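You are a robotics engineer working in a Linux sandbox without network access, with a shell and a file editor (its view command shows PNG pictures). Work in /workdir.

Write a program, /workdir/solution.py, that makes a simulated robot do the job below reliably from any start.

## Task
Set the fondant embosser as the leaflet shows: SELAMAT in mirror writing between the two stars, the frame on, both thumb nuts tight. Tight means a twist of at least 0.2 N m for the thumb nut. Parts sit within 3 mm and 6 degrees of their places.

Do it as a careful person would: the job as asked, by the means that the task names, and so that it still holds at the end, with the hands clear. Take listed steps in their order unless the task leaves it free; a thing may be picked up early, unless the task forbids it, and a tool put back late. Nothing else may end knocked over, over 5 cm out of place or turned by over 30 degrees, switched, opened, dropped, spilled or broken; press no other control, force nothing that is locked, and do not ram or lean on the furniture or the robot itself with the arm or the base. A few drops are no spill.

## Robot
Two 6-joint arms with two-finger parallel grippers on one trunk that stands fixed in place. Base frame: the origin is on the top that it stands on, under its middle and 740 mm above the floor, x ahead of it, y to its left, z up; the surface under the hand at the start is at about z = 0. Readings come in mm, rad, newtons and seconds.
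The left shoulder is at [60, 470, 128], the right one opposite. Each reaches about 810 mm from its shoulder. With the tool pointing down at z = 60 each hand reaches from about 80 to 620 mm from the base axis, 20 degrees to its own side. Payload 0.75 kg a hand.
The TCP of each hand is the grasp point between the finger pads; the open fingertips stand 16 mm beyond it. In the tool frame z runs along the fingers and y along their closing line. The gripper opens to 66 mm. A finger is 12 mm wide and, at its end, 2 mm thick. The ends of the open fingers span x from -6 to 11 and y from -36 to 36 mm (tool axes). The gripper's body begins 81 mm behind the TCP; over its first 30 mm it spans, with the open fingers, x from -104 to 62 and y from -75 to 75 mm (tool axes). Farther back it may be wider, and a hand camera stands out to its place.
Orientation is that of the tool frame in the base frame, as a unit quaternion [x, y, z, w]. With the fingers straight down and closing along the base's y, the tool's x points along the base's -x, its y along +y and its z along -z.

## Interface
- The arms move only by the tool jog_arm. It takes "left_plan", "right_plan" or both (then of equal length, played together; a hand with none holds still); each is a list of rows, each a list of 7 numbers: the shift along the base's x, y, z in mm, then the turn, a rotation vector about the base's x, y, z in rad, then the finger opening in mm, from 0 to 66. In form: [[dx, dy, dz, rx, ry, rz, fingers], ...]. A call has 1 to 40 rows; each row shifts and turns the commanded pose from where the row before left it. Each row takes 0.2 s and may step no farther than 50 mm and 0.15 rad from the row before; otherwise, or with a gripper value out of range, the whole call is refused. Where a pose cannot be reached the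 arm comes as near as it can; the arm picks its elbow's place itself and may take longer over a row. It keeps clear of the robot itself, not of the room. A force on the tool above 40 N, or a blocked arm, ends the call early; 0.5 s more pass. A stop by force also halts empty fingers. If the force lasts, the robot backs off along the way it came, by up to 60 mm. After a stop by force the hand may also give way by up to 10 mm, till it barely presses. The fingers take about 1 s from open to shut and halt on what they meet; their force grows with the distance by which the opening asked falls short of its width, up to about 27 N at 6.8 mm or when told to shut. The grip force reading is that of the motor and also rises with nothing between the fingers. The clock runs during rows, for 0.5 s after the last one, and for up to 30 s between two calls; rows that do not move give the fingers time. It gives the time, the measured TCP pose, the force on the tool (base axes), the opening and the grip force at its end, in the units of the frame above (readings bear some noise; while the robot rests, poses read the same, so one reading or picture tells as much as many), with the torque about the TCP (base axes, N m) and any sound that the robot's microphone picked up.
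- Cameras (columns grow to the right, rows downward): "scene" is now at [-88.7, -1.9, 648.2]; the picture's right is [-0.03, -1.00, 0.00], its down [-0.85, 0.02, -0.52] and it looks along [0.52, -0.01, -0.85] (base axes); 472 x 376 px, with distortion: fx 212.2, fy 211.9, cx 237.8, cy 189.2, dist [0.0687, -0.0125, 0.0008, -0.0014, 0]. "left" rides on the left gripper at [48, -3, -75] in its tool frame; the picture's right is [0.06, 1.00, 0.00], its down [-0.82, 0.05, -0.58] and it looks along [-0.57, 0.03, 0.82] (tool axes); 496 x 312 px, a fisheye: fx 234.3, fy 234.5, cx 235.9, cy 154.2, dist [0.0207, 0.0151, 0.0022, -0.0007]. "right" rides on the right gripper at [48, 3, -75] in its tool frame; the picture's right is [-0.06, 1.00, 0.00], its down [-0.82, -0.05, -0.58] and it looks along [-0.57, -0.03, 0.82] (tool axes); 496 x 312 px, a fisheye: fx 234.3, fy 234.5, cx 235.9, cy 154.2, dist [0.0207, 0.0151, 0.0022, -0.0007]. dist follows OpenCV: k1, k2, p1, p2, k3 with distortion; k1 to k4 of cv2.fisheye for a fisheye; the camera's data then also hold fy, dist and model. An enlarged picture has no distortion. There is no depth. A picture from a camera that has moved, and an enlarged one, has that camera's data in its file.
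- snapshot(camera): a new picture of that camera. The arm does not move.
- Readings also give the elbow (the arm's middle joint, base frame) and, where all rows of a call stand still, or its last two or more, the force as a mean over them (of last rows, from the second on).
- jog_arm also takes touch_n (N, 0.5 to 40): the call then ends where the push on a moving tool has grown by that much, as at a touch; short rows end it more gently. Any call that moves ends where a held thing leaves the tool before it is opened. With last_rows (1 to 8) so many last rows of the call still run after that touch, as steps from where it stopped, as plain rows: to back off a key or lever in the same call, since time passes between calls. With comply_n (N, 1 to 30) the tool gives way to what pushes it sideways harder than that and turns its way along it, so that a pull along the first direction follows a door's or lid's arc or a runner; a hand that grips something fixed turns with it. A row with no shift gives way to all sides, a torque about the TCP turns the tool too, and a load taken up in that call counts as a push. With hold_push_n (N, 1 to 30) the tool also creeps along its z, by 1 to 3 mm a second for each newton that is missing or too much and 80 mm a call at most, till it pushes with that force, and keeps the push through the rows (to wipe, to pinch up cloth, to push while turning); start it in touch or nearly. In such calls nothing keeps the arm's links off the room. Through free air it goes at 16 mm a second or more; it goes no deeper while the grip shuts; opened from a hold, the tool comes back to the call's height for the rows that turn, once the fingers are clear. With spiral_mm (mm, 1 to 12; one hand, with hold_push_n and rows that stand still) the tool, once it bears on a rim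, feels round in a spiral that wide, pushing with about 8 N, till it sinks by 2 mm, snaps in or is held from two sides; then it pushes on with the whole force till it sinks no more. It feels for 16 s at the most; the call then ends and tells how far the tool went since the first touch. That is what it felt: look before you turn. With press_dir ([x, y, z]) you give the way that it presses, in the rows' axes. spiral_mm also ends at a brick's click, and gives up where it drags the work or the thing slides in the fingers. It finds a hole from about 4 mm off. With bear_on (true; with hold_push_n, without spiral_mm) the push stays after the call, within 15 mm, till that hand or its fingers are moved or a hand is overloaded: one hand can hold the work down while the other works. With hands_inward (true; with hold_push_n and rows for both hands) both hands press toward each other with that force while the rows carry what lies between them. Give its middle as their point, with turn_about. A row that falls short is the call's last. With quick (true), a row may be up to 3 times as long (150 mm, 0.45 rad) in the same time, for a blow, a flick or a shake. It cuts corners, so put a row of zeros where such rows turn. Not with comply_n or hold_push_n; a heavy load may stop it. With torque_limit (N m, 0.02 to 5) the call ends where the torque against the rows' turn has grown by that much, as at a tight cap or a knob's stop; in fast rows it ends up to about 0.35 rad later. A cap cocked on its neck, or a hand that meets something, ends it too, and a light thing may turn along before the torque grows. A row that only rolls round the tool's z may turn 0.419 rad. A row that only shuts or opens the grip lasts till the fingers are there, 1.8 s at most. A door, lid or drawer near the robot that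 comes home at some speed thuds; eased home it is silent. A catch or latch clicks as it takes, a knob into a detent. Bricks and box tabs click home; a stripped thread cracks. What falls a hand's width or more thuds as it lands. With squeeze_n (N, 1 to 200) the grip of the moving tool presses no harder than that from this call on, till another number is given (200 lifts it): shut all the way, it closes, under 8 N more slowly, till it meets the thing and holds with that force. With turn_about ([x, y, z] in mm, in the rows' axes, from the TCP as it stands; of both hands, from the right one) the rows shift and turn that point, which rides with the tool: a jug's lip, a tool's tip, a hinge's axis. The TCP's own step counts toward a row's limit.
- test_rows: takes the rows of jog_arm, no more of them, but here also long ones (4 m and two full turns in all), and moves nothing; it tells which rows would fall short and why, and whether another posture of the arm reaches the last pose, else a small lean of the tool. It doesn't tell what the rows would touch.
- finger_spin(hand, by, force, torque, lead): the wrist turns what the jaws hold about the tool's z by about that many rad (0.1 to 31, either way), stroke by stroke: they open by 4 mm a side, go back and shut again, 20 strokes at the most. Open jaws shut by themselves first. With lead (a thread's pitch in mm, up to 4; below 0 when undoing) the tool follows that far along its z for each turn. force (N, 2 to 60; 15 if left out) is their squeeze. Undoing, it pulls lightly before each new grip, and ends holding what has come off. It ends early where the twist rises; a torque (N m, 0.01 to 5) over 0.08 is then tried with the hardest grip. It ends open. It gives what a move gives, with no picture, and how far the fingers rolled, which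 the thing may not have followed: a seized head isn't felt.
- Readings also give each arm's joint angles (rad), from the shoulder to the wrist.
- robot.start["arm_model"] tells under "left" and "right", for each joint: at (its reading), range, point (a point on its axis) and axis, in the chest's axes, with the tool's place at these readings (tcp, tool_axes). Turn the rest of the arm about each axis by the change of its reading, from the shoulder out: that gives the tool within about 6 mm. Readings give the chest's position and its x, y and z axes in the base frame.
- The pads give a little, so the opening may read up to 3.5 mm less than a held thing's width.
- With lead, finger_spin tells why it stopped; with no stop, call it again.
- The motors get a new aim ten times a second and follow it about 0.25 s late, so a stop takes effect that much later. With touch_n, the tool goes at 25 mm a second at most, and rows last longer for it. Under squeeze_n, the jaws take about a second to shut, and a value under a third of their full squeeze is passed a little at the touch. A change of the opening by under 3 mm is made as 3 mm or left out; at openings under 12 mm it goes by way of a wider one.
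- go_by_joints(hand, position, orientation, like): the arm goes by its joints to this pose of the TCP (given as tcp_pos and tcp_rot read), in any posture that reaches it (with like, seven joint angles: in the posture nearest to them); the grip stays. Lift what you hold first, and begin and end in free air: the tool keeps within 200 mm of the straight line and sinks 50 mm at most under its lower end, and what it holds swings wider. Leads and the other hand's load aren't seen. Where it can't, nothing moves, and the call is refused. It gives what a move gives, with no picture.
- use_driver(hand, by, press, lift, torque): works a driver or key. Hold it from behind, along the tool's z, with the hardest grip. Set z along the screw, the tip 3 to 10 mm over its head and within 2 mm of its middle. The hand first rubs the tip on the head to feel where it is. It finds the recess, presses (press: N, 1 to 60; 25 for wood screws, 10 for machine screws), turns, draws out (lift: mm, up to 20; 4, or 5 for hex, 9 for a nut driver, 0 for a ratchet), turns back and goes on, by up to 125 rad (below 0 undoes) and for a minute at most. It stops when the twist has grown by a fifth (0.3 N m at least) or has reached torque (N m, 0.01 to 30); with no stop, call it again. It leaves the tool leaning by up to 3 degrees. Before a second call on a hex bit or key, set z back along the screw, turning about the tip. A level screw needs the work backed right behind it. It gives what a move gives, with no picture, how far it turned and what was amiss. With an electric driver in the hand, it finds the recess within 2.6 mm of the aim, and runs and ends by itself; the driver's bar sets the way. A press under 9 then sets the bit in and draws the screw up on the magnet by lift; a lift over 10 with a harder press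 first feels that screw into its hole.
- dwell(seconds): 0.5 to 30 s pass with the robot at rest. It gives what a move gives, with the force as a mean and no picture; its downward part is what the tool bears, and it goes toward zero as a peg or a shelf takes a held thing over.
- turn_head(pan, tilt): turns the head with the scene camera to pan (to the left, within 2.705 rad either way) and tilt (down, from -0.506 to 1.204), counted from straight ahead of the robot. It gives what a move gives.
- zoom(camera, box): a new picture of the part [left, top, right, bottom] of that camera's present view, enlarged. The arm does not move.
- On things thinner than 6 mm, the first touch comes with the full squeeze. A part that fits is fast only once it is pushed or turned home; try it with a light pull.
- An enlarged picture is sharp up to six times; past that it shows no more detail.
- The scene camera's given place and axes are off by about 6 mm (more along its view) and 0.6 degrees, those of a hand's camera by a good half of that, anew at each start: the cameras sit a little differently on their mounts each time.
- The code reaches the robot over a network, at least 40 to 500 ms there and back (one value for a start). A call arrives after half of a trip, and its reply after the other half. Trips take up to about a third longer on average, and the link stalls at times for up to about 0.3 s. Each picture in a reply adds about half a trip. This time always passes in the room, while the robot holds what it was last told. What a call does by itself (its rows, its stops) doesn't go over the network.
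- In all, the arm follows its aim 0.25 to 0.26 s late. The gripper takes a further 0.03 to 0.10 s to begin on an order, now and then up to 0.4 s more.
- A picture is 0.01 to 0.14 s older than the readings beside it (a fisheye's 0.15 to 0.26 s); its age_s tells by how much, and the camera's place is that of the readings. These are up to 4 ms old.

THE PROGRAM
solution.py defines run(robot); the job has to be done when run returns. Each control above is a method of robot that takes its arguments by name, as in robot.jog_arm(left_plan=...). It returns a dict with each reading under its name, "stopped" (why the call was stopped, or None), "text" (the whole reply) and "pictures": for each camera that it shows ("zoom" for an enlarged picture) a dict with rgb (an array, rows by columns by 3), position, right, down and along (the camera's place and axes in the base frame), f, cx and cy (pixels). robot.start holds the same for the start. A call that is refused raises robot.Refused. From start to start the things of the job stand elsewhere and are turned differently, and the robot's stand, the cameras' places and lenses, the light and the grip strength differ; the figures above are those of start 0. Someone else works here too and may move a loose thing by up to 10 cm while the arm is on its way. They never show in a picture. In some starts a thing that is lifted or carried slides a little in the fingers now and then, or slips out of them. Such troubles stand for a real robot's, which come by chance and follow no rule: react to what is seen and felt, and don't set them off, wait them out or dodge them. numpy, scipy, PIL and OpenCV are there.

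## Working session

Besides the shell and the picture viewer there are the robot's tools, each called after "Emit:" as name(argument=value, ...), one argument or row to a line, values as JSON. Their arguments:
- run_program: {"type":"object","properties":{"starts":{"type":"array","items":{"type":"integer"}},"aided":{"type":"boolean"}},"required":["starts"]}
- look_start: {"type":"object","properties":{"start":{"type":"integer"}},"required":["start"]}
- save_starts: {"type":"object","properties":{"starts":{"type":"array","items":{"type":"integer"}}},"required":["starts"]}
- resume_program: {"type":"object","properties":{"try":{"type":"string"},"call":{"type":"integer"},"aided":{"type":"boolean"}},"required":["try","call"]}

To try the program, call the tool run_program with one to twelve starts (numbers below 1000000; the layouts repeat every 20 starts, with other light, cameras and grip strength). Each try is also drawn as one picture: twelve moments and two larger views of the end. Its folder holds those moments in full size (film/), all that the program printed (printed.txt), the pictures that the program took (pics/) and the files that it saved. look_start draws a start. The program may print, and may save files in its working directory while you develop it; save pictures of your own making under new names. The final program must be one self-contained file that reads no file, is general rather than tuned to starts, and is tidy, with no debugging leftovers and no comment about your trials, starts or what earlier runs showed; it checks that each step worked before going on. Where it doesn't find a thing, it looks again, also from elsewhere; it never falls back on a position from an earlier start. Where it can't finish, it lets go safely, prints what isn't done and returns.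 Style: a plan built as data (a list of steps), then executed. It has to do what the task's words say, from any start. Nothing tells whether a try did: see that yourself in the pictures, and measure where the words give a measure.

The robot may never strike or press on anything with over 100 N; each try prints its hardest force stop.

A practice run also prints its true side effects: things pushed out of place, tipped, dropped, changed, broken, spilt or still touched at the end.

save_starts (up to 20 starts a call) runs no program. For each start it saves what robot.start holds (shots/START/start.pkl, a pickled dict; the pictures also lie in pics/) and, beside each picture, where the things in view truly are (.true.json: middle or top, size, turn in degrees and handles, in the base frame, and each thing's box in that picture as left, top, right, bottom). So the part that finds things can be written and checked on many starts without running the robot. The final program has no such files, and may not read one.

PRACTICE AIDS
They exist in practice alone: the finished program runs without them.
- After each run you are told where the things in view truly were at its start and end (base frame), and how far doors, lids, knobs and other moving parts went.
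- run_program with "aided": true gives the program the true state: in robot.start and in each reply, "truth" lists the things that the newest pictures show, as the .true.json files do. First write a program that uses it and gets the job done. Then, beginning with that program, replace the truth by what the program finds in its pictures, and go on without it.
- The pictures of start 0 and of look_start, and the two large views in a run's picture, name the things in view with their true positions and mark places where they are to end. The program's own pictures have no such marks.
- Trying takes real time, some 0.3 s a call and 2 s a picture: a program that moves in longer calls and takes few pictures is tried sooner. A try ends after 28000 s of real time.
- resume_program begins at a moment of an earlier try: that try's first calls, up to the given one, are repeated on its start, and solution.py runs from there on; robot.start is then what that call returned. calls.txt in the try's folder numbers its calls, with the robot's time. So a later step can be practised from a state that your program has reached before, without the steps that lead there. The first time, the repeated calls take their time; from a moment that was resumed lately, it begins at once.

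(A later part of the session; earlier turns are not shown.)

```bash
cd /workdir && wc -l src/*.py && cat src/a_geom.py src/b_shapes.py src/c_view.py
```

```text
  109 src/a_geom.py
  229 src/b_shapes.py
  249 src/c_view.py
  310 src/d_arm.py
  300 src/e_world.py
  221 src/f_survey.py
  387 src/g_job.py
   51 src/z_debug.py
 1856 total
"""Sets the fondant embosser: nine tiles in the leaflet's order, the clamp frame, both thumb nuts.

Lengths are in mm and angles in rad. A pose is a 4 x 4 matrix.
"""
import collections
import copy
import functools
import itertools

import cv2
import numpy as np
from scipy.spatial.transform import Rotation

X, Y, Z = np.eye(3)


# ---------------------------------------------------------------- geometry

def turn(vector):
    return cv2.Rodrigues(np.array(vector, float))[0]


def turn_of(matrix):
    return Rotation.from_matrix(matrix[:3, :3]).as_rotvec()


def pose(axes=None, at=(0, 0, 0)):
    T = np.eye(4)
    if axes is not None:
        T[:3, :3] = axes
    T[:3, 3] = at
    return T


def flat(x, y, z, yaw=0.0):
    return pose(turn(yaw * Z), (x, y, z))


def inv(T):
    return pose(T[:3, :3].T, -T[:3, :3].T @ T[:3, 3])


def apply(T, points):
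    return np.asarray(points, float) @ T[:3, :3].T + T[:3, 3]


def moved(T, step):
    """The pose shifted by step[:3] and turned about its own origin by step[3:], in the outer axes."""
    step = np.r_[step, np.zeros(6 - len(step))]
    return pose(turn(step[3:]) @ T[:3, :3], T[:3, 3] + step[:3])


def raised(T, height):
    return moved(T, (0, 0, height))


def step_between(A, B):
    return np.r_[B[:3, 3] - A[:3, 3], turn_of(B[:3, :3] @ A[:3, :3].T)]


def norm(v):
    return float(np.linalg.norm(v))


def unit(v):
    return np.asarray(v, float) / np.linalg.norm(v, axis=-1, keepdims=True)


def wrap(angle):
    return (angle + np.pi) % (2 * np.pi) - np.pi


def yaw_of(T):
    return float(np.arctan2(T[1, 0] - T[0, 1], T[0, 0] + T[1, 1]))


def tilt_of(T):
    return float(np.arccos(np.clip(T[2, 2], -1, 1)))


def corners(box):
    return np.array(list(itertools.product(*zip(*box))), float)


def spread(shift, rise, tilt, yaw):
    """The covariance of a step, from how far a pose may be off sideways, up, in tilt and in yaw."""
    return np.diag(np.square([shift, shift, rise, tilt, tilt, yaw]))


def carried(cov, lever):
    """The covariance of a step, taken over to a point that lies by the lever from the first."""
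    A = np.eye(6)
    A[:3, 3:] = np.cross(np.eye(3), lever).T
    return A @ cov @ A.T


def box_gap(points, box):
    """How far each point lies outside the box (low corner, high corner); below 0 inside it."""
    out = np.maximum(np.subtract(box[0], points), np.subtract(points, box[1]))
    return np.linalg.norm(np.maximum(out, 0), axis=-1) + np.minimum(out.max(-1), 0)


def ray_hits_box(eye, points, box, margin=0.2):
    """Which of the points the box hides from the eye."""
    ray = points - eye
    ray = np.where(np.abs(ray) < 1e-9, 1e-9, ray)
    a, b = (np.add(box[0], margin) - eye) / ray, (np.subtract(box[1], margin) - eye) / ray
    enter, leave = np.minimum(a, b).max(1), np.maximum(a, b).min(1)
    return (enter < leave) & (enter < 1) & (leave > 0)
# ---------------------------------------------------------------- what the parts look like

TEXT = "SELAMAT"
ROW = f"*{TEXT[::-1]}*"
BOARD_TOP = 14.0
PITCH, POCKET_FLOOR, PLATE_TOP = 24.6, 12.0, 16.0
STUD_Y, STUD_TOP = 138.4, 41.0
FOOT_TOP, BODY_TOP, GLYPH_TOP, STROKE = 5.0, 20.8, 24.5, 1.39
FRAME_TOP, COLLAR, NUT_TOP = 8.0, 8.0, 20.0
FRAME_LEVEL = POCKET_FLOOR + FOOT_TOP
NUT_LEVEL = FRAME_LEVEL + FRAME_TOP

S_HALF = [(6.4, 5.5), (9, 3.05), (9, -3.05), (5.8, -5.5), (1.8, -4.3)]
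GLYPHS = {
    "T": [[(9, 6.15), (9, -6.15)], [(9, 0), (-9, 0)]],
    "A": [[(-9, 6.5), (9, 0), (-9, -6.5)], [(-3.15, 4.39), (-3.15, -4.39)]],
    "M": [[(-9, 6.2), (9, 6.2), (-2.6, 0), (9, -6.2), (-9, -6.2)]],
    "L": [[(9, -4.6), (-9, -4.6), (-9, 5.7)]],
    "E": [[(9, 5.1), (9, -5.2), (-9, -5.2), (-9, 5.1)], [(0, -5.2), (0, 2.6)]],
    "S": [S_HALF + [(-x, -y) for x, y in S_HALF[::-1]]],
    "*": [[(6.73, 0), (-6.73, 0)], [(3.37, 5.83), (-3.37, -5.83)], [(3.37, -5.83), (-3.37, 5.83)]],
}


class Shape:
    """A part's edges and its solid boxes.

    An edge sample holds a point, the edge's direction, the normals of the two faces that meet there, whether it
    shows only as an outline, and the radius with which it is rounded.
    """

    def __init__(self, spacing, rounding=0.0):
        self.spacing, self.rounding, self.boxes, self.edges = spacing, rounding, [], np.zeros((0, 14))
        self.solids, self.bars = [], np.zeros((0, 8, 3))

    def line(self, a, b, face, other, outline=False, spacing=None):
        a, b = np.array(a, float), np.array(b, float)
        count = max(1, round(norm(b - a) / (spacing or self.spacing)))
        self.add([np.r_[a + (b - a) * (0.05 + 0.9 * (k + 0.5) / count), unit(b - a), face, other, outline]
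                  for k in range(count)])

    def add(self, samples):
        self.edges = np.vstack([self.edges, *(np.r_[s, self.rounding * (s[6:9] @ s[9:12] < 0.5)] for s in samples)])

    def rect(self, box, z, up, out):
        """The box's rim at height z, between a face that looks up (1) or down and sides that look out (1) or in."""
        (x0, y0, _), (x1, y1, _) = box
        for a, b, side in (((x0, y0), (x1, y0), -Y), ((x0, y1), (x1, y1), Y), ((x0, y0), (x0, y1), -X),
                           ((x1, y0), (x1, y1), X)):
            self.line((*a, z), (*b, z), up * Z if up else out * side, out * side)

    def block(self, x, y, low, high, stands=False):
        box = ((-x, -y, low), (x, y, high))
        self.rect(box, high, 1, 1)
        self.rect(box, low, 0 if stands else -1, 1)
        for s, t in itertools.product((-1, 1), repeat=2):
            self.line((s * x, t * y, low), (s * x, t * y, high), s * X, t * Y)
        return box

    def ring(self, y, z, radius, up, out, count):
        for a in np.arange(count) * 2 * np.pi / count:
            side = turn(a * Z) @ X
            self.add([np.r_[radius * side + (0, y, z), np.cross(Z, side), up * Z if up else out * side, out * side, 0]])

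    def barrel(self, y, low, high, radius):
        for a in np.arange(24) * np.pi / 12:
            left, side, right = (turn((a + k * np.pi / 24) * Z) @ X for k in (-1, 0, 1))
            self.line(radius * side + (0, y, low), radius * side + (0, y, high), left, right, True, 2.5)

    def hidden(self, eye, points):
        return np.any([ray_hits_box(eye, points, box) for box in self.boxes] + [np.zeros(len(points), bool)], 0)

    def facing(self, eye):
        """The edge samples that can be seen from the eye, which is given in the part's own axes."""
        sight = unit(eye - self.edges[:, :3])
        one, other = ((sight * self.edges[:, k:k + 3]).sum(1) for k in (6, 9))
        edges, parts = self.edges.copy(), np.where(one * other < 0, np.abs([other, one]), 1)[..., None]
        bulge = unit(parts[0] * edges[:, 6:9] + parts[1] * edges[:, 9:12])
        edges[:, :3] += edges[:, 13:] * (bulge - edges[:, 6:9] - edges[:, 9:12])
        shown = np.where(edges[:, 12] > 0, one * other < 0, np.maximum(one, other) > 0.03)
        shown[shown] = ~self.hidden(eye, self.edges[shown, :3])
        return edges[shown]


class TileShape(Shape):
    """The origin is under the foot's middle, x runs toward the glyph's head."""

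    def __init__(self, glyph):
        super().__init__(2.5, 1.05)
        self.boxes = [self.block(17, 10.5, 0, FOOT_TOP - 0.15)]
        self.rounding = 1.65
        self.boxes += [self.block(13, 10.45, FOOT_TOP - 0.15, BODY_TOP)]
        self.rounding, self.bounds = 0, ((-17, -10, 0), (17, 10, GLYPH_TOP))
        self.strokes = 1.01 * np.array([line[k:k + 2] for line in GLYPHS.get(glyph, []) for k in range(len(line) - 1)])
        self.ink, self.solids, bars = np.zeros((300, 300), np.uint8), [corners(box) * 0.97 for box in self.boxes], []
        for a, b in self.strokes:
            cv2.line(self.ink, *(tuple(np.round(p * 10 + 150).astype(int).tolist()) for p in (a, b)), 1,
                     round(20 * STROKE) - 4)
            along = unit(np.r_[b - a, 0])
            side = np.cross(Z, along)
            bars.append([np.r_[p, z] + s * side + 0.7 * t * along
                         for p, t in ((a, -1), (b, 1)) for s in (-1.1, 1.1) for z in (BODY_TOP, GLYPH_TOP)])
            rim = [(p, s * side) for p in np.linspace(a, b, 2 + round(norm(b - a) / 3)) for s in (-1, 1)]
            rim += [(p, turn(u * Z) @ along * s) for p, s in ((a, -1), (b, 1)) for u in (-0.6, 0.6)]
            self.add([np.r_[np.r_[p, z] + STROKE * out, np.cross(Z, out), face, out, 0]
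                      for p, out in rim for z, face in ((GLYPH_TOP, Z), (BODY_TOP, out))])
        self.edges = self.edges[~self.inked(self.edges[:, :3], 0.1)]
        self.bars = np.array(bars or [corners(((-9, -6.5, BODY_TOP), (9, 6.5, GLYPH_TOP)))])

    def inked(self, points, extra=0.0):
        cell = np.clip(np.round(points[..., :2] * 10 + 150).astype(int), 0, 299)
        level = np.abs(points[..., 2] - (BODY_TOP + GLYPH_TOP) / 2) < (GLYPH_TOP - BODY_TOP) / 2 + extra
        return level & (self.ink[cell[..., 1], cell[..., 0]] > 0)

    def hidden(self, eye, points):
        rays = points + unit(eye - points) * np.array([0.6, 1.3, 2.2, 3.3, 4.8, 6.8, 9.3, 12])[:, None, None]
        return super().hidden(eye, points) | self.inked(rays).any(0)


def bed_shape():
    """The origin is under the bed's middle; its FRONT label lies toward -x."""
    bed = Shape(4.0)
    bed.bounds = ((-40, -160, 0), (40, 160, PLATE_TOP))
    bed.rect(((-38.5, -30, 0), (-29.8, 30, 0)), POCKET_FLOOR, 1, 1)
    bed.rounding, bed.boxes = 1.35, [((-39.7, -160, 0), (39.7, 160, POCKET_FLOOR))]
    bed.rect(bed.boxes[0], POCKET_FLOOR, 1, 1)
    bed.rounding = 0.75
    bed.block(28.2, 155.7, POCKET_FLOOR, PLATE_TOP + 0.1, True)
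    walls = [-155.5]
    for y in np.arange(-4, 5) * PITCH:
        pocket = ((-17.7, y - 10.65, 0), (17.7, y + 10.65, 0))
        bed.rect(pocket, PLATE_TOP + 0.1, 1, -1)
        bed.rect(pocket, POCKET_FLOOR - 0.15, 0, -1)
        walls += [y - 10.65, y + 10.65]
    spans = [(-28, 28, a, b) for a, b in np.reshape(walls + [155.5], (-1, 2))]
    spans += [(-28, -17.7, -155.5, 155.5), (17.7, 28, -155.5, 155.5)]
    bed.boxes += [((x0, y0, POCKET_FLOOR - 1), (x1, y1, PLATE_TOP)) for x0, x1, y0, y1 in spans]
    for y in (-STUD_Y, STUD_Y):
        bed.barrel(y, PLATE_TOP + 2, STUD_TOP - 1, 3.0)
    return bed


def set_bed_shape():
    """The bed with all its tiles, whose tops show through the frame's window."""
    bed = bed_shape()
    for k, glyph in enumerate(ROW):
        tile, at = TILES[glyph], np.array([0, (4 - k) * PITCH, POCKET_FLOOR])
        tops = tile.edges[(tile.edges[:, 2] >= BODY_TOP) & (tile.edges[:, 8] == 1)]
        bed.edges = np.vstack([bed.edges, tops[::2] + np.r_[at, np.zeros(11)]])
        bed.boxes += [box + at for box in tile.boxes]
    return bed


def board_shape():
    board = Shape(12.0)
    board.bounds = board.block(150, 420, 0, BOARD_TOP, True)
    board.boxes = [board.bounds]
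    return board


def leaflet_shape():
    """The sheet's lower part; the origin is in the middle of its lower edge."""
    sheet = Shape(6.0)
    sheet.bounds = ((0, -212, -4), (1, 212, 285))
    for a, b in (((0, -210, 0), (0, 210, 0)), ((0, -210, 0), (0, -210, 90)), ((0, 210, 0), (0, 210, 90))):
        sheet.line(a, b, -X, -X)
    return sheet


def frame_shape():
    frame = Shape(4.0)
    frame.bounds = frame.block(26, 155, 0, FRAME_TOP)
    window = ((-14, -109.5, 0), (14, 109.5, 0))
    frame.rect(window, FRAME_TOP, 1, -1)
    frame.rect(window, 0, 0, -1)
    for y in (-STUD_Y, STUD_Y):
        frame.ring(y, FRAME_TOP, 3.6, 1, -1, 12)
    spans = [(-26, -14, -155, 155), (14, 26, -155, 155), (-26, 26, -155, -109.5), (-26, 26, 109.5, 155)]
    frame.boxes = [((x0, y0, 0), (x1, y1, FRAME_TOP)) for x0, x1, y0, y1 in spans]
    return frame


def clamped_bed_shape():
    bed, frame = set_bed_shape(), frame_shape()
    bed.edges = np.vstack([bed.edges, frame.edges + np.r_[FRAME_LEVEL * Z, np.zeros(11)]])
    bed.boxes += [box + FRAME_LEVEL * Z for box in frame.boxes]
    return bed


def nut_shape():
    """A knurled head on a collar; the origin is under the collar."""
    nut = Shape(2.5)
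    nut.bounds = ((-13.5, -13.5, 0), (13.5, 13.5, NUT_TOP))
    nut.ring(0, NUT_TOP, 13.1, 1, 1, 48)
    nut.ring(0, NUT_TOP, 3.15, 1, -1, 24)
    nut.ring(0, COLLAR, 13.1, -1, 1, 48)
    nut.barrel(0, COLLAR, NUT_TOP, 13.3)
    nut.ring(0, 0, 4.15, -1, -1, 30)
    nut.ring(0, 0, 8, -1, 1, 10)
    for z in (0, COLLAR):
        nut.ring(0, z, 8, 0, 1, 20)
    nut.barrel(0, 0, COLLAR, 8)
    circle = np.array([turn(a * Z) @ X for a in np.arange(16) * np.pi / 8])
    for radius, low, high in ((13.2, COLLAR, NUT_TOP), (8, 0, COLLAR)):
        nut.solids.append(np.vstack([radius * circle + z * Z for z in (low, high)]))
        nut.boxes += [((-x, -y, low), (x, y, high)) for x, y in radius * np.array([(0.7, 0.7), (0.9, 0.4), (0.4, 0.9)])]
    return nut


def fingertip_shape(opening):
    """The fingertips' outline as the hand's camera sees it, in the tool's axes."""
    tips = Shape(0.6)
    for s in (-1, 1):
        line = [(x, s * (opening / 2 + y), z) for x, y, z in
                ((10.8, 5.0, 5.5), (8.74, 0.07, 16.17), (-1.55, 0, 15.82), (-7.5, 1.65, -0.8))]
        for a, b in zip(line, line[1:]):
            tips.line(a, b, -Z, -Z)
    return tips


def finger_points(opening, depths=(0, 5, 10, 16, 24, 34, 48, 64, 80, 97)):
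    """For each finger, points on its edges at these distances from its tip, in the tool's axes."""
    return [np.array([(x, s * (opening / 2 + y), 16 - d) for d in depths for y in (0, 2 + 0.36 * d)
                      for x in np.linspace(-1.6 - 0.36 * d, 8.8 + 0.2 * d, 3)]) for s in (-1, 1)]


TILES = {glyph: TileShape(glyph) for glyph in [*GLYPHS, "?"]}
SHAPES = {**TILES, "frame": frame_shape(), "nut": nut_shape(), "board": board_shape(), "leaflet": leaflet_shape(),
          "bed": bed_shape(), "set bed": set_bed_shape(), "clamped bed": clamped_bed_shape()}
# ---------------------------------------------------------------- finding a shape's pose in a picture

Fit = collections.namedtuple("Fit", "pose share cov")
Reading = collections.namedtuple("Reading", "score kind pose")
PALE, HIDDEN = 1, 2


def camera_pose(picture):
    axes = Rotation.from_matrix(np.c_[picture["right"], picture["down"], picture["along"]]).as_matrix()
    return pose(axes, picture["position"])


def zoom_box(picture, points, least):
    """The part of a camera's whole view that shows these points, which are given in the camera's axes."""
    ray = points[:, :2] / np.maximum(points[:, 2:], 1)
    r = np.linalg.norm(ray, axis=1, keepdims=True) + 1e-9
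    k = picture["dist"]
    if picture["model"] == "fisheye":
        bent = np.arctan(r) * np.polyval([k[3], k[2], k[1], k[0], 1], np.arctan(r) ** 2)
    else:
        bent = r * np.polyval([k[1], k[0], 1], np.minimum(r * r, 3))
    size = np.array(picture["rgb"].shape[1::-1])
    pixels = np.clip(ray / r * bent * (picture["f"], picture["fy"]) + (picture["cx"], picture["cy"]), 0, size)
    low, high = pixels.min(0), pixels.max(0)
    half = np.minimum(np.maximum(high - low, least), size) / 2
    middle = np.clip((low + high) / 2, half, size - half)
    return [int(v) for v in np.r_[middle - half, middle + half]]


class View:
    """An enlarged picture, with the best knowledge of where its camera stood."""

    def __init__(self, picture, camera):
        self.rgb, self.camera = picture["rgb"], camera
        self.f, self.centre = picture["f"], np.array([picture["cx"], picture["cy"]])
        self.size = np.array(self.rgb.shape[1::-1])
        self.image = cv2.GaussianBlur(self.rgb.astype(np.float32) + 14, (0, 0), 0.7)
        self.covered, self.blocks = np.zeros(self.rgb.shape[:2], np.uint8), []
        self.wood, self.scale = np.array([230, 195, 145]), 1.0

    def project(self, points):
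        p = apply(inv(self.camera), points)
        return self.f * p[..., :2] / np.maximum(p[..., 2:], 1) + self.centre

    def on_level(self, pixels, z):
        """The points at height z that these pixels show."""
        rays = np.c_[(np.reshape(pixels, (-1, 2)) - self.centre) / self.f, np.ones(np.size(pixels) // 2)]
        rays = rays @ self.camera[:3, :3].T
        return self.camera[:3, 3] + rays * (z - self.camera[2, 3]) / rays[:, 2:]

    def paint(self, canvas, points, value):
        points = points[apply(inv(self.camera), points)[:, 2] > 10]
        if len(points) > 2:
            hull = cv2.convexHull(np.round(np.clip(self.project(points), -2000, 2000) * 8).astype(np.int32))
            cv2.fillConvexPoly(canvas, hull, value, shift=3)

    def behind(self, blocks, hulls=(), mark=HIDDEN):
        """This view without what the blocks (each a pose and a box) and the hulls (each a set of points) hide."""
        view = copy.copy(self)
        view.covered, view.blocks = self.covered.copy(), self.blocks + list(blocks)
        for points in hulls:
            self.paint(view.covered, points, mark)
        return view

    def region(self, T, box):
        """The pixels that a box with this pose takes up."""
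        canvas = np.zeros_like(self.covered)
        self.paint(canvas, apply(T, corners(box)), 1)
        return canvas > 0

    def resampled(self, camera, distance, scale, width, height):
        """What lies this far in front of another camera, as that would show it at so many pixels a mm."""
        centre = np.array([width, height]) / 2
        plane = np.dstack([(np.indices((width, height)).T - centre) / scale, np.full((height, width), distance)])
        grid = np.float32(self.project(apply(camera, plane)))
        rgb = cv2.remap(self.rgb, grid, None, cv2.INTER_LINEAR, borderMode=cv2.BORDER_REPLICATE)
        view = View({"rgb": rgb, "f": scale * distance, "cx": centre[0], "cy": centre[1]}, camera)
        view.covered = cv2.remap(self.covered, grid, None, cv2.INTER_NEAREST, borderValue=HIDDEN)
        view.blocks, view.wood, view.scale = self.blocks, self.wood, scale
        return view

    def from_above(self, z):
        return self.resampled(pose(np.c_[-Y, -X, -Z], (330, 0, z + 10000)), 10000, 0.5, 600, 300)

    def close_up(self, point, scale):
        ray = point - self.camera[:3, 3]
        camera = moved(self.camera, np.r_[0, 0, 0, Rotation.align_vectors(ray, self.camera[:3, 2])[0].as_rotvec()])
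        return self.resampled(camera, norm(ray), scale, 72 * scale, 72 * scale)

    # by colour

    def clue(self, values, blind=HIDDEN):
        """Values from 0 to 1; a half, which tells nothing, where the picture is covered."""
        return np.float32(np.where(self.covered >= blind, 0.5, np.clip(values, 0, 1)))

    def purple(self):
        """Where glare washes the colour out, less of it counts as much."""
        glare = 1 + np.clip((self.image[..., 0] - 200) / 20, 0, 3)
        return self.clue(glare * (np.log(self.image) @ (1.4, -3.5, 2.1) - 0.15))

    def pale(self):
        """What is purple or paler than the board's wood. A tile's shaded side may be neither."""
        red, green, blue = np.log(self.image / self.wood).transpose(2, 0, 1)
        pale = np.minimum.reduce([6 * (blue - red) - 0.25, 25 * (green - red) + 0.3, 3 * blue + 2])
        return self.clue(0.27 + 0.73 * np.clip(np.maximum(pale, 2 * self.purple - 0.4), 0, 1), PALE)

    def amber(self):
        """What is more yellow than both the board's wood and its own surroundings; glints on it are filled in."""
        _, green, blue = np.log(self.image / self.wood).transpose(2, 0, 1)
        tint = np.uint8(np.clip(200 * (green - blue), 0, 255))
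        glint, around = (1 + 2 * round(radius * self.scale) for radius in (3.5, 35))
        tint = cv2.morphologyEx(tint, cv2.MORPH_CLOSE, cv2.getStructuringElement(cv2.MORPH_ELLIPSE, (glint, glint)))
        return self.clue((tint - np.float32(cv2.medianBlur(tint, around))) / 40 - 0.4)

    def sketch(self, kind, T):
        """A small part as it would show in the colours: its whole outline, and its glyph."""
        shape, (outline, ink) = SHAPES[kind], np.zeros((2, *self.covered.shape), np.float32)
        for bar in apply(T, shape.bars):
            self.paint(ink, bar, 0.45 if kind == "?" else 0.85)
        for solid in shape.solids:
            self.paint(outline, apply(T, solid), 1)
        if (self.camera[:3, 3] - T[:3, 3]) @ T[:3, 2] < BODY_TOP:
            ink *= 1 - outline
        return np.maximum(outline, ink), ink

    def explains(self, kind, T, leeway=0):
        """How many pixels' colours the part explains, if it may shift by the leeway, and the pose that does so."""
        inner = np.s_[leeway:self.size[1] - leeway, leeway:self.size[0] - leeway]
        clues = zip((self.amber,) if kind == "nut" else (self.pale, self.purple), self.sketch(kind, T), (1, 2.5))
        gain = sum(weight * (2 * cv2.matchTemplate(clue, drawn[inner], cv2.TM_CCORR) - np.sum(drawn[inner] ** 2))
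                   for clue, drawn, weight in clues)
        _, best, _, shift = cv2.minMaxLoc(gain)
        pixel = norm(T[:3, 3] - self.camera[:3, 3]) / self.f
        return best * pixel ** 2, moved(T, self.camera[:3, :2] @ np.subtract(shift, leeway) * pixel)

    def rate(self, kind, T, cov):
        """How well a small part near this pose suits both the edges and the colours."""
        fit = self.refine(SHAPES[kind], T, T, cov)
        return Reading(fit.share + self.close_up(apply(T, 14 * Z), 2).explains(kind, fit.pose)[0] / 1000, kind, fit.pose)

    def read_glyph(self, T, cov, count=12):
        """The best reading of a tile out of so many that suit its colours, and whether no other comes near."""
        near = self.close_up(apply(T, BODY_TOP * Z), 3)
        guesses = sorted(((*near.explains(glyph, T @ flat(0, 0, 0, yaw), 4), glyph) for glyph in GLYPHS
                          for yaw in ((0,) if glyph in "S*" else (0, np.pi))), key=lambda guess: -guess[0])
        best, rival, *_ = sorted((self.rate(glyph, T, cov) for _, T, glyph in guesses[:count]), key=lambda r: -r.score)
        self.rival = rival.score, best.score  # DBG
        return best, best.score > rival.score + 0.05

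    # by edges

    def edges_of(self, shape, T):
        """For the shape's edges in view: their pixels, their normals, and how a step of the pose moves them."""
        edges = shape.facing(apply(inv(T), self.camera[:3, 3]))
        points = apply(T, edges[:, :3])
        pixels = self.project(points)
        cell = np.clip(pixels, 0, self.size - 1).astype(int)
        shown = (pixels > 4).all(1) & (pixels < self.size - 5).all(1) & (self.covered[cell[:, 1], cell[:, 0]] < HIDDEN)
        for place, box in self.blocks:
            shown &= ~ray_hits_box(apply(inv(place), self.camera[:3, 3]), apply(inv(place), points), box, -0.5)
        edges, points, pixels = edges[shown], points[shown], pixels[shown]
        by_shift = np.stack([self.project(points + 0.01 * axis) - pixels for axis in (X, Y, Z)], 2) / 0.01
        along = unit((by_shift @ (edges[:, 3:6] @ T[:3, :3].T)[..., None])[..., 0] + 1e-9)
        by_turn = np.cross((points - T[:3, 3])[:, None], by_shift)
        return pixels, np.c_[along[:, 1], -along[:, 0]], np.concatenate([by_shift, by_turn], 2)

    def edges_near(self, pixels, normals, reach):
        """The offsets and strengths of the picture's clearest edges along each normal."""
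        out, aside = np.arange(-reach - 4, reach + 5), np.linspace(-2.5, 2.5, 5)
        grid = (pixels[:, None, None] + out[:, None, None] * normals[:, None, None]
                + aside[:, None] * (normals[:, ::-1] * (-1, 1))[:, None, None])
        grid = grid.reshape(len(pixels), -1, 2).astype(np.float32)
        profile = cv2.remap(self.image, grid[..., 0], grid[..., 1], cv2.INTER_LINEAR, borderMode=cv2.BORDER_REPLICATE)
        profile = profile.reshape(len(pixels), len(out), len(aside), 3).mean(2)
        profile /= profile.mean(1, keepdims=True)
        slope = np.linalg.norm(profile[:, 2:] - profile[:, :-2], axis=2) / 2
        before, here, after = slope[:, 2:-4], slope[:, 3:-3], slope[:, 4:-2]
        sharp = (here - 0.7 * np.minimum(slope[:, :-6], slope[:, 6:])) / profile[:, 4:-4].mean(2)
        sharp = np.maximum(sharp - 0.003, 0)
        peak = (here >= before) & (here > after)
        strength = peak * sharp / (sharp + 0.03)
        offset = out[4:-4] + peak * 0.5 * (before - after) / np.minimum(before - 2 * here + after, -1e-6)
        best = np.argsort(-strength, axis=1)[:, :max(3, reach // 2)]
        return np.take_along_axis(offset, best, 1), np.take_along_axis(strength, best, 1)

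    def edge_maps(self):
        """For eight directions of the normal: how clear an edge lies near each pixel."""
        across, down = (cv2.Sobel(np.log(self.image), -1, *d, scale=1 / 8) for d in ((1, 0), (0, 1)))
        slopes = [np.linalg.norm(across * np.cos(a) + down * np.sin(a), axis=2) for a in np.arange(8) * np.pi / 8]
        maps = []
        for k, slope in enumerate(slopes):
            clear = np.maximum(slope - 1.5 * slopes[k - 4] - 0.7 * cv2.blur(slope, (7, 7)), 0).astype(np.float32)
            maps.append(cv2.GaussianBlur(cv2.dilate(clear / (clear + 0.03), np.ones((3, 3))), (0, 0), 1.5))
        return np.array(maps)

    def guesses(self, shape, T, cov, keep):
        """The poses round T whose edges fall best on the picture's, each with its score."""
        pixels, normals, moves = self.edges_of(shape, T)
        if len(pixels) < 15:
            return []
        some = np.linspace(0, len(pixels) - 1, min(len(pixels), 120)).astype(int)
        pixels, normals, moves = pixels[some], normals[some], moves[some] @ np.linalg.cholesky(cov)
        ways = np.round(np.arctan2(normals[:, 1], normals[:, 0]) * 8 / np.pi).astype(int) % 8
        across = np.einsum("na,nak->nk", normals, moves)
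        widths, axes = np.linalg.svd(across / np.sqrt(len(some)), full_matrices=False)[1:]
        count = int(np.clip(4 * np.prod(np.maximum(1, widths)), 50, 40000))
        draws = np.random.default_rng(0).normal(size=(count, 6)) * np.clip(widths, 0.01, 1.2) @ axes
        at = np.clip(pixels.ravel() + draws @ moves.reshape(-1, 6).T + 0.5, 0, np.tile(self.size - 1, len(some)))
        at = at.astype(int)
        scores = self.edge_maps[ways, at[:, 1::2], at[:, ::2]].mean(1) - 0.002 * (draws ** 2).sum(1)
        found = []
        while len(found) < keep and scores.max() > 0:
            best = scores.argmax()
            found.append((scores[best], moved(T, np.linalg.cholesky(cov) @ draws[best])))
            scores[np.linalg.norm((draws - draws[best]) @ axes.T * widths, axis=1) < 4] = -1
        return found

    def refine(self, shape, T, expected, cov):
        """Draws the pose onto the picture's edges; the share tells how much of the shape found an edge."""
        belief, known, share = np.linalg.inv(cov), np.zeros((6, 6)), 0.0
        for reach, widths in ((10, (4, 3, 2.2)), (6, (2, 1.5, 1.2)), (4, (1.0, 0.8, 0.8))):
            pixels, normals, moves = self.edges_of(shape, T)
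            if len(pixels) < 15:
                return Fit(expected, 0.0, cov)
            across = np.einsum("na,nak->nk", normals, moves)
            offsets, strengths = self.edges_near(pixels, normals, reach)
            step, pull = np.zeros(6), belief @ step_between(T, expected)
            for width in np.repeat(widths, 2):
                weights = strengths * np.exp(-0.5 * ((offsets - (across @ step)[:, None]) / width) ** 2)
                weights /= weights.sum(1, keepdims=True) + 0.15
                trust = 0.15 / width ** 2
                known = trust * (across.T * weights.sum(1)) @ across
                step = np.linalg.solve(known + belief, trust * across.T @ (weights * offsets).sum(1) + pull)
                share = float(weights.sum(1).mean())
            T = moved(T, step)
        return Fit(T, share, np.linalg.inv(known + belief))

    def fit(self, shape, expected, cov, tries=4):
        """The shape's pose, sought as far round the expected one as the covariance allows."""
        def merit(fit):
            step = step_between(expected, fit.pose)
            return fit.share - min(0.1, 0.004 * step @ np.linalg.solve(cov, step))

        starts = [expected] + [T for _, T in self.guesses(shape, expected, cov, tries)]
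        return max((self.refine(shape, T, expected, cov) for T in starts), key=merit)
```

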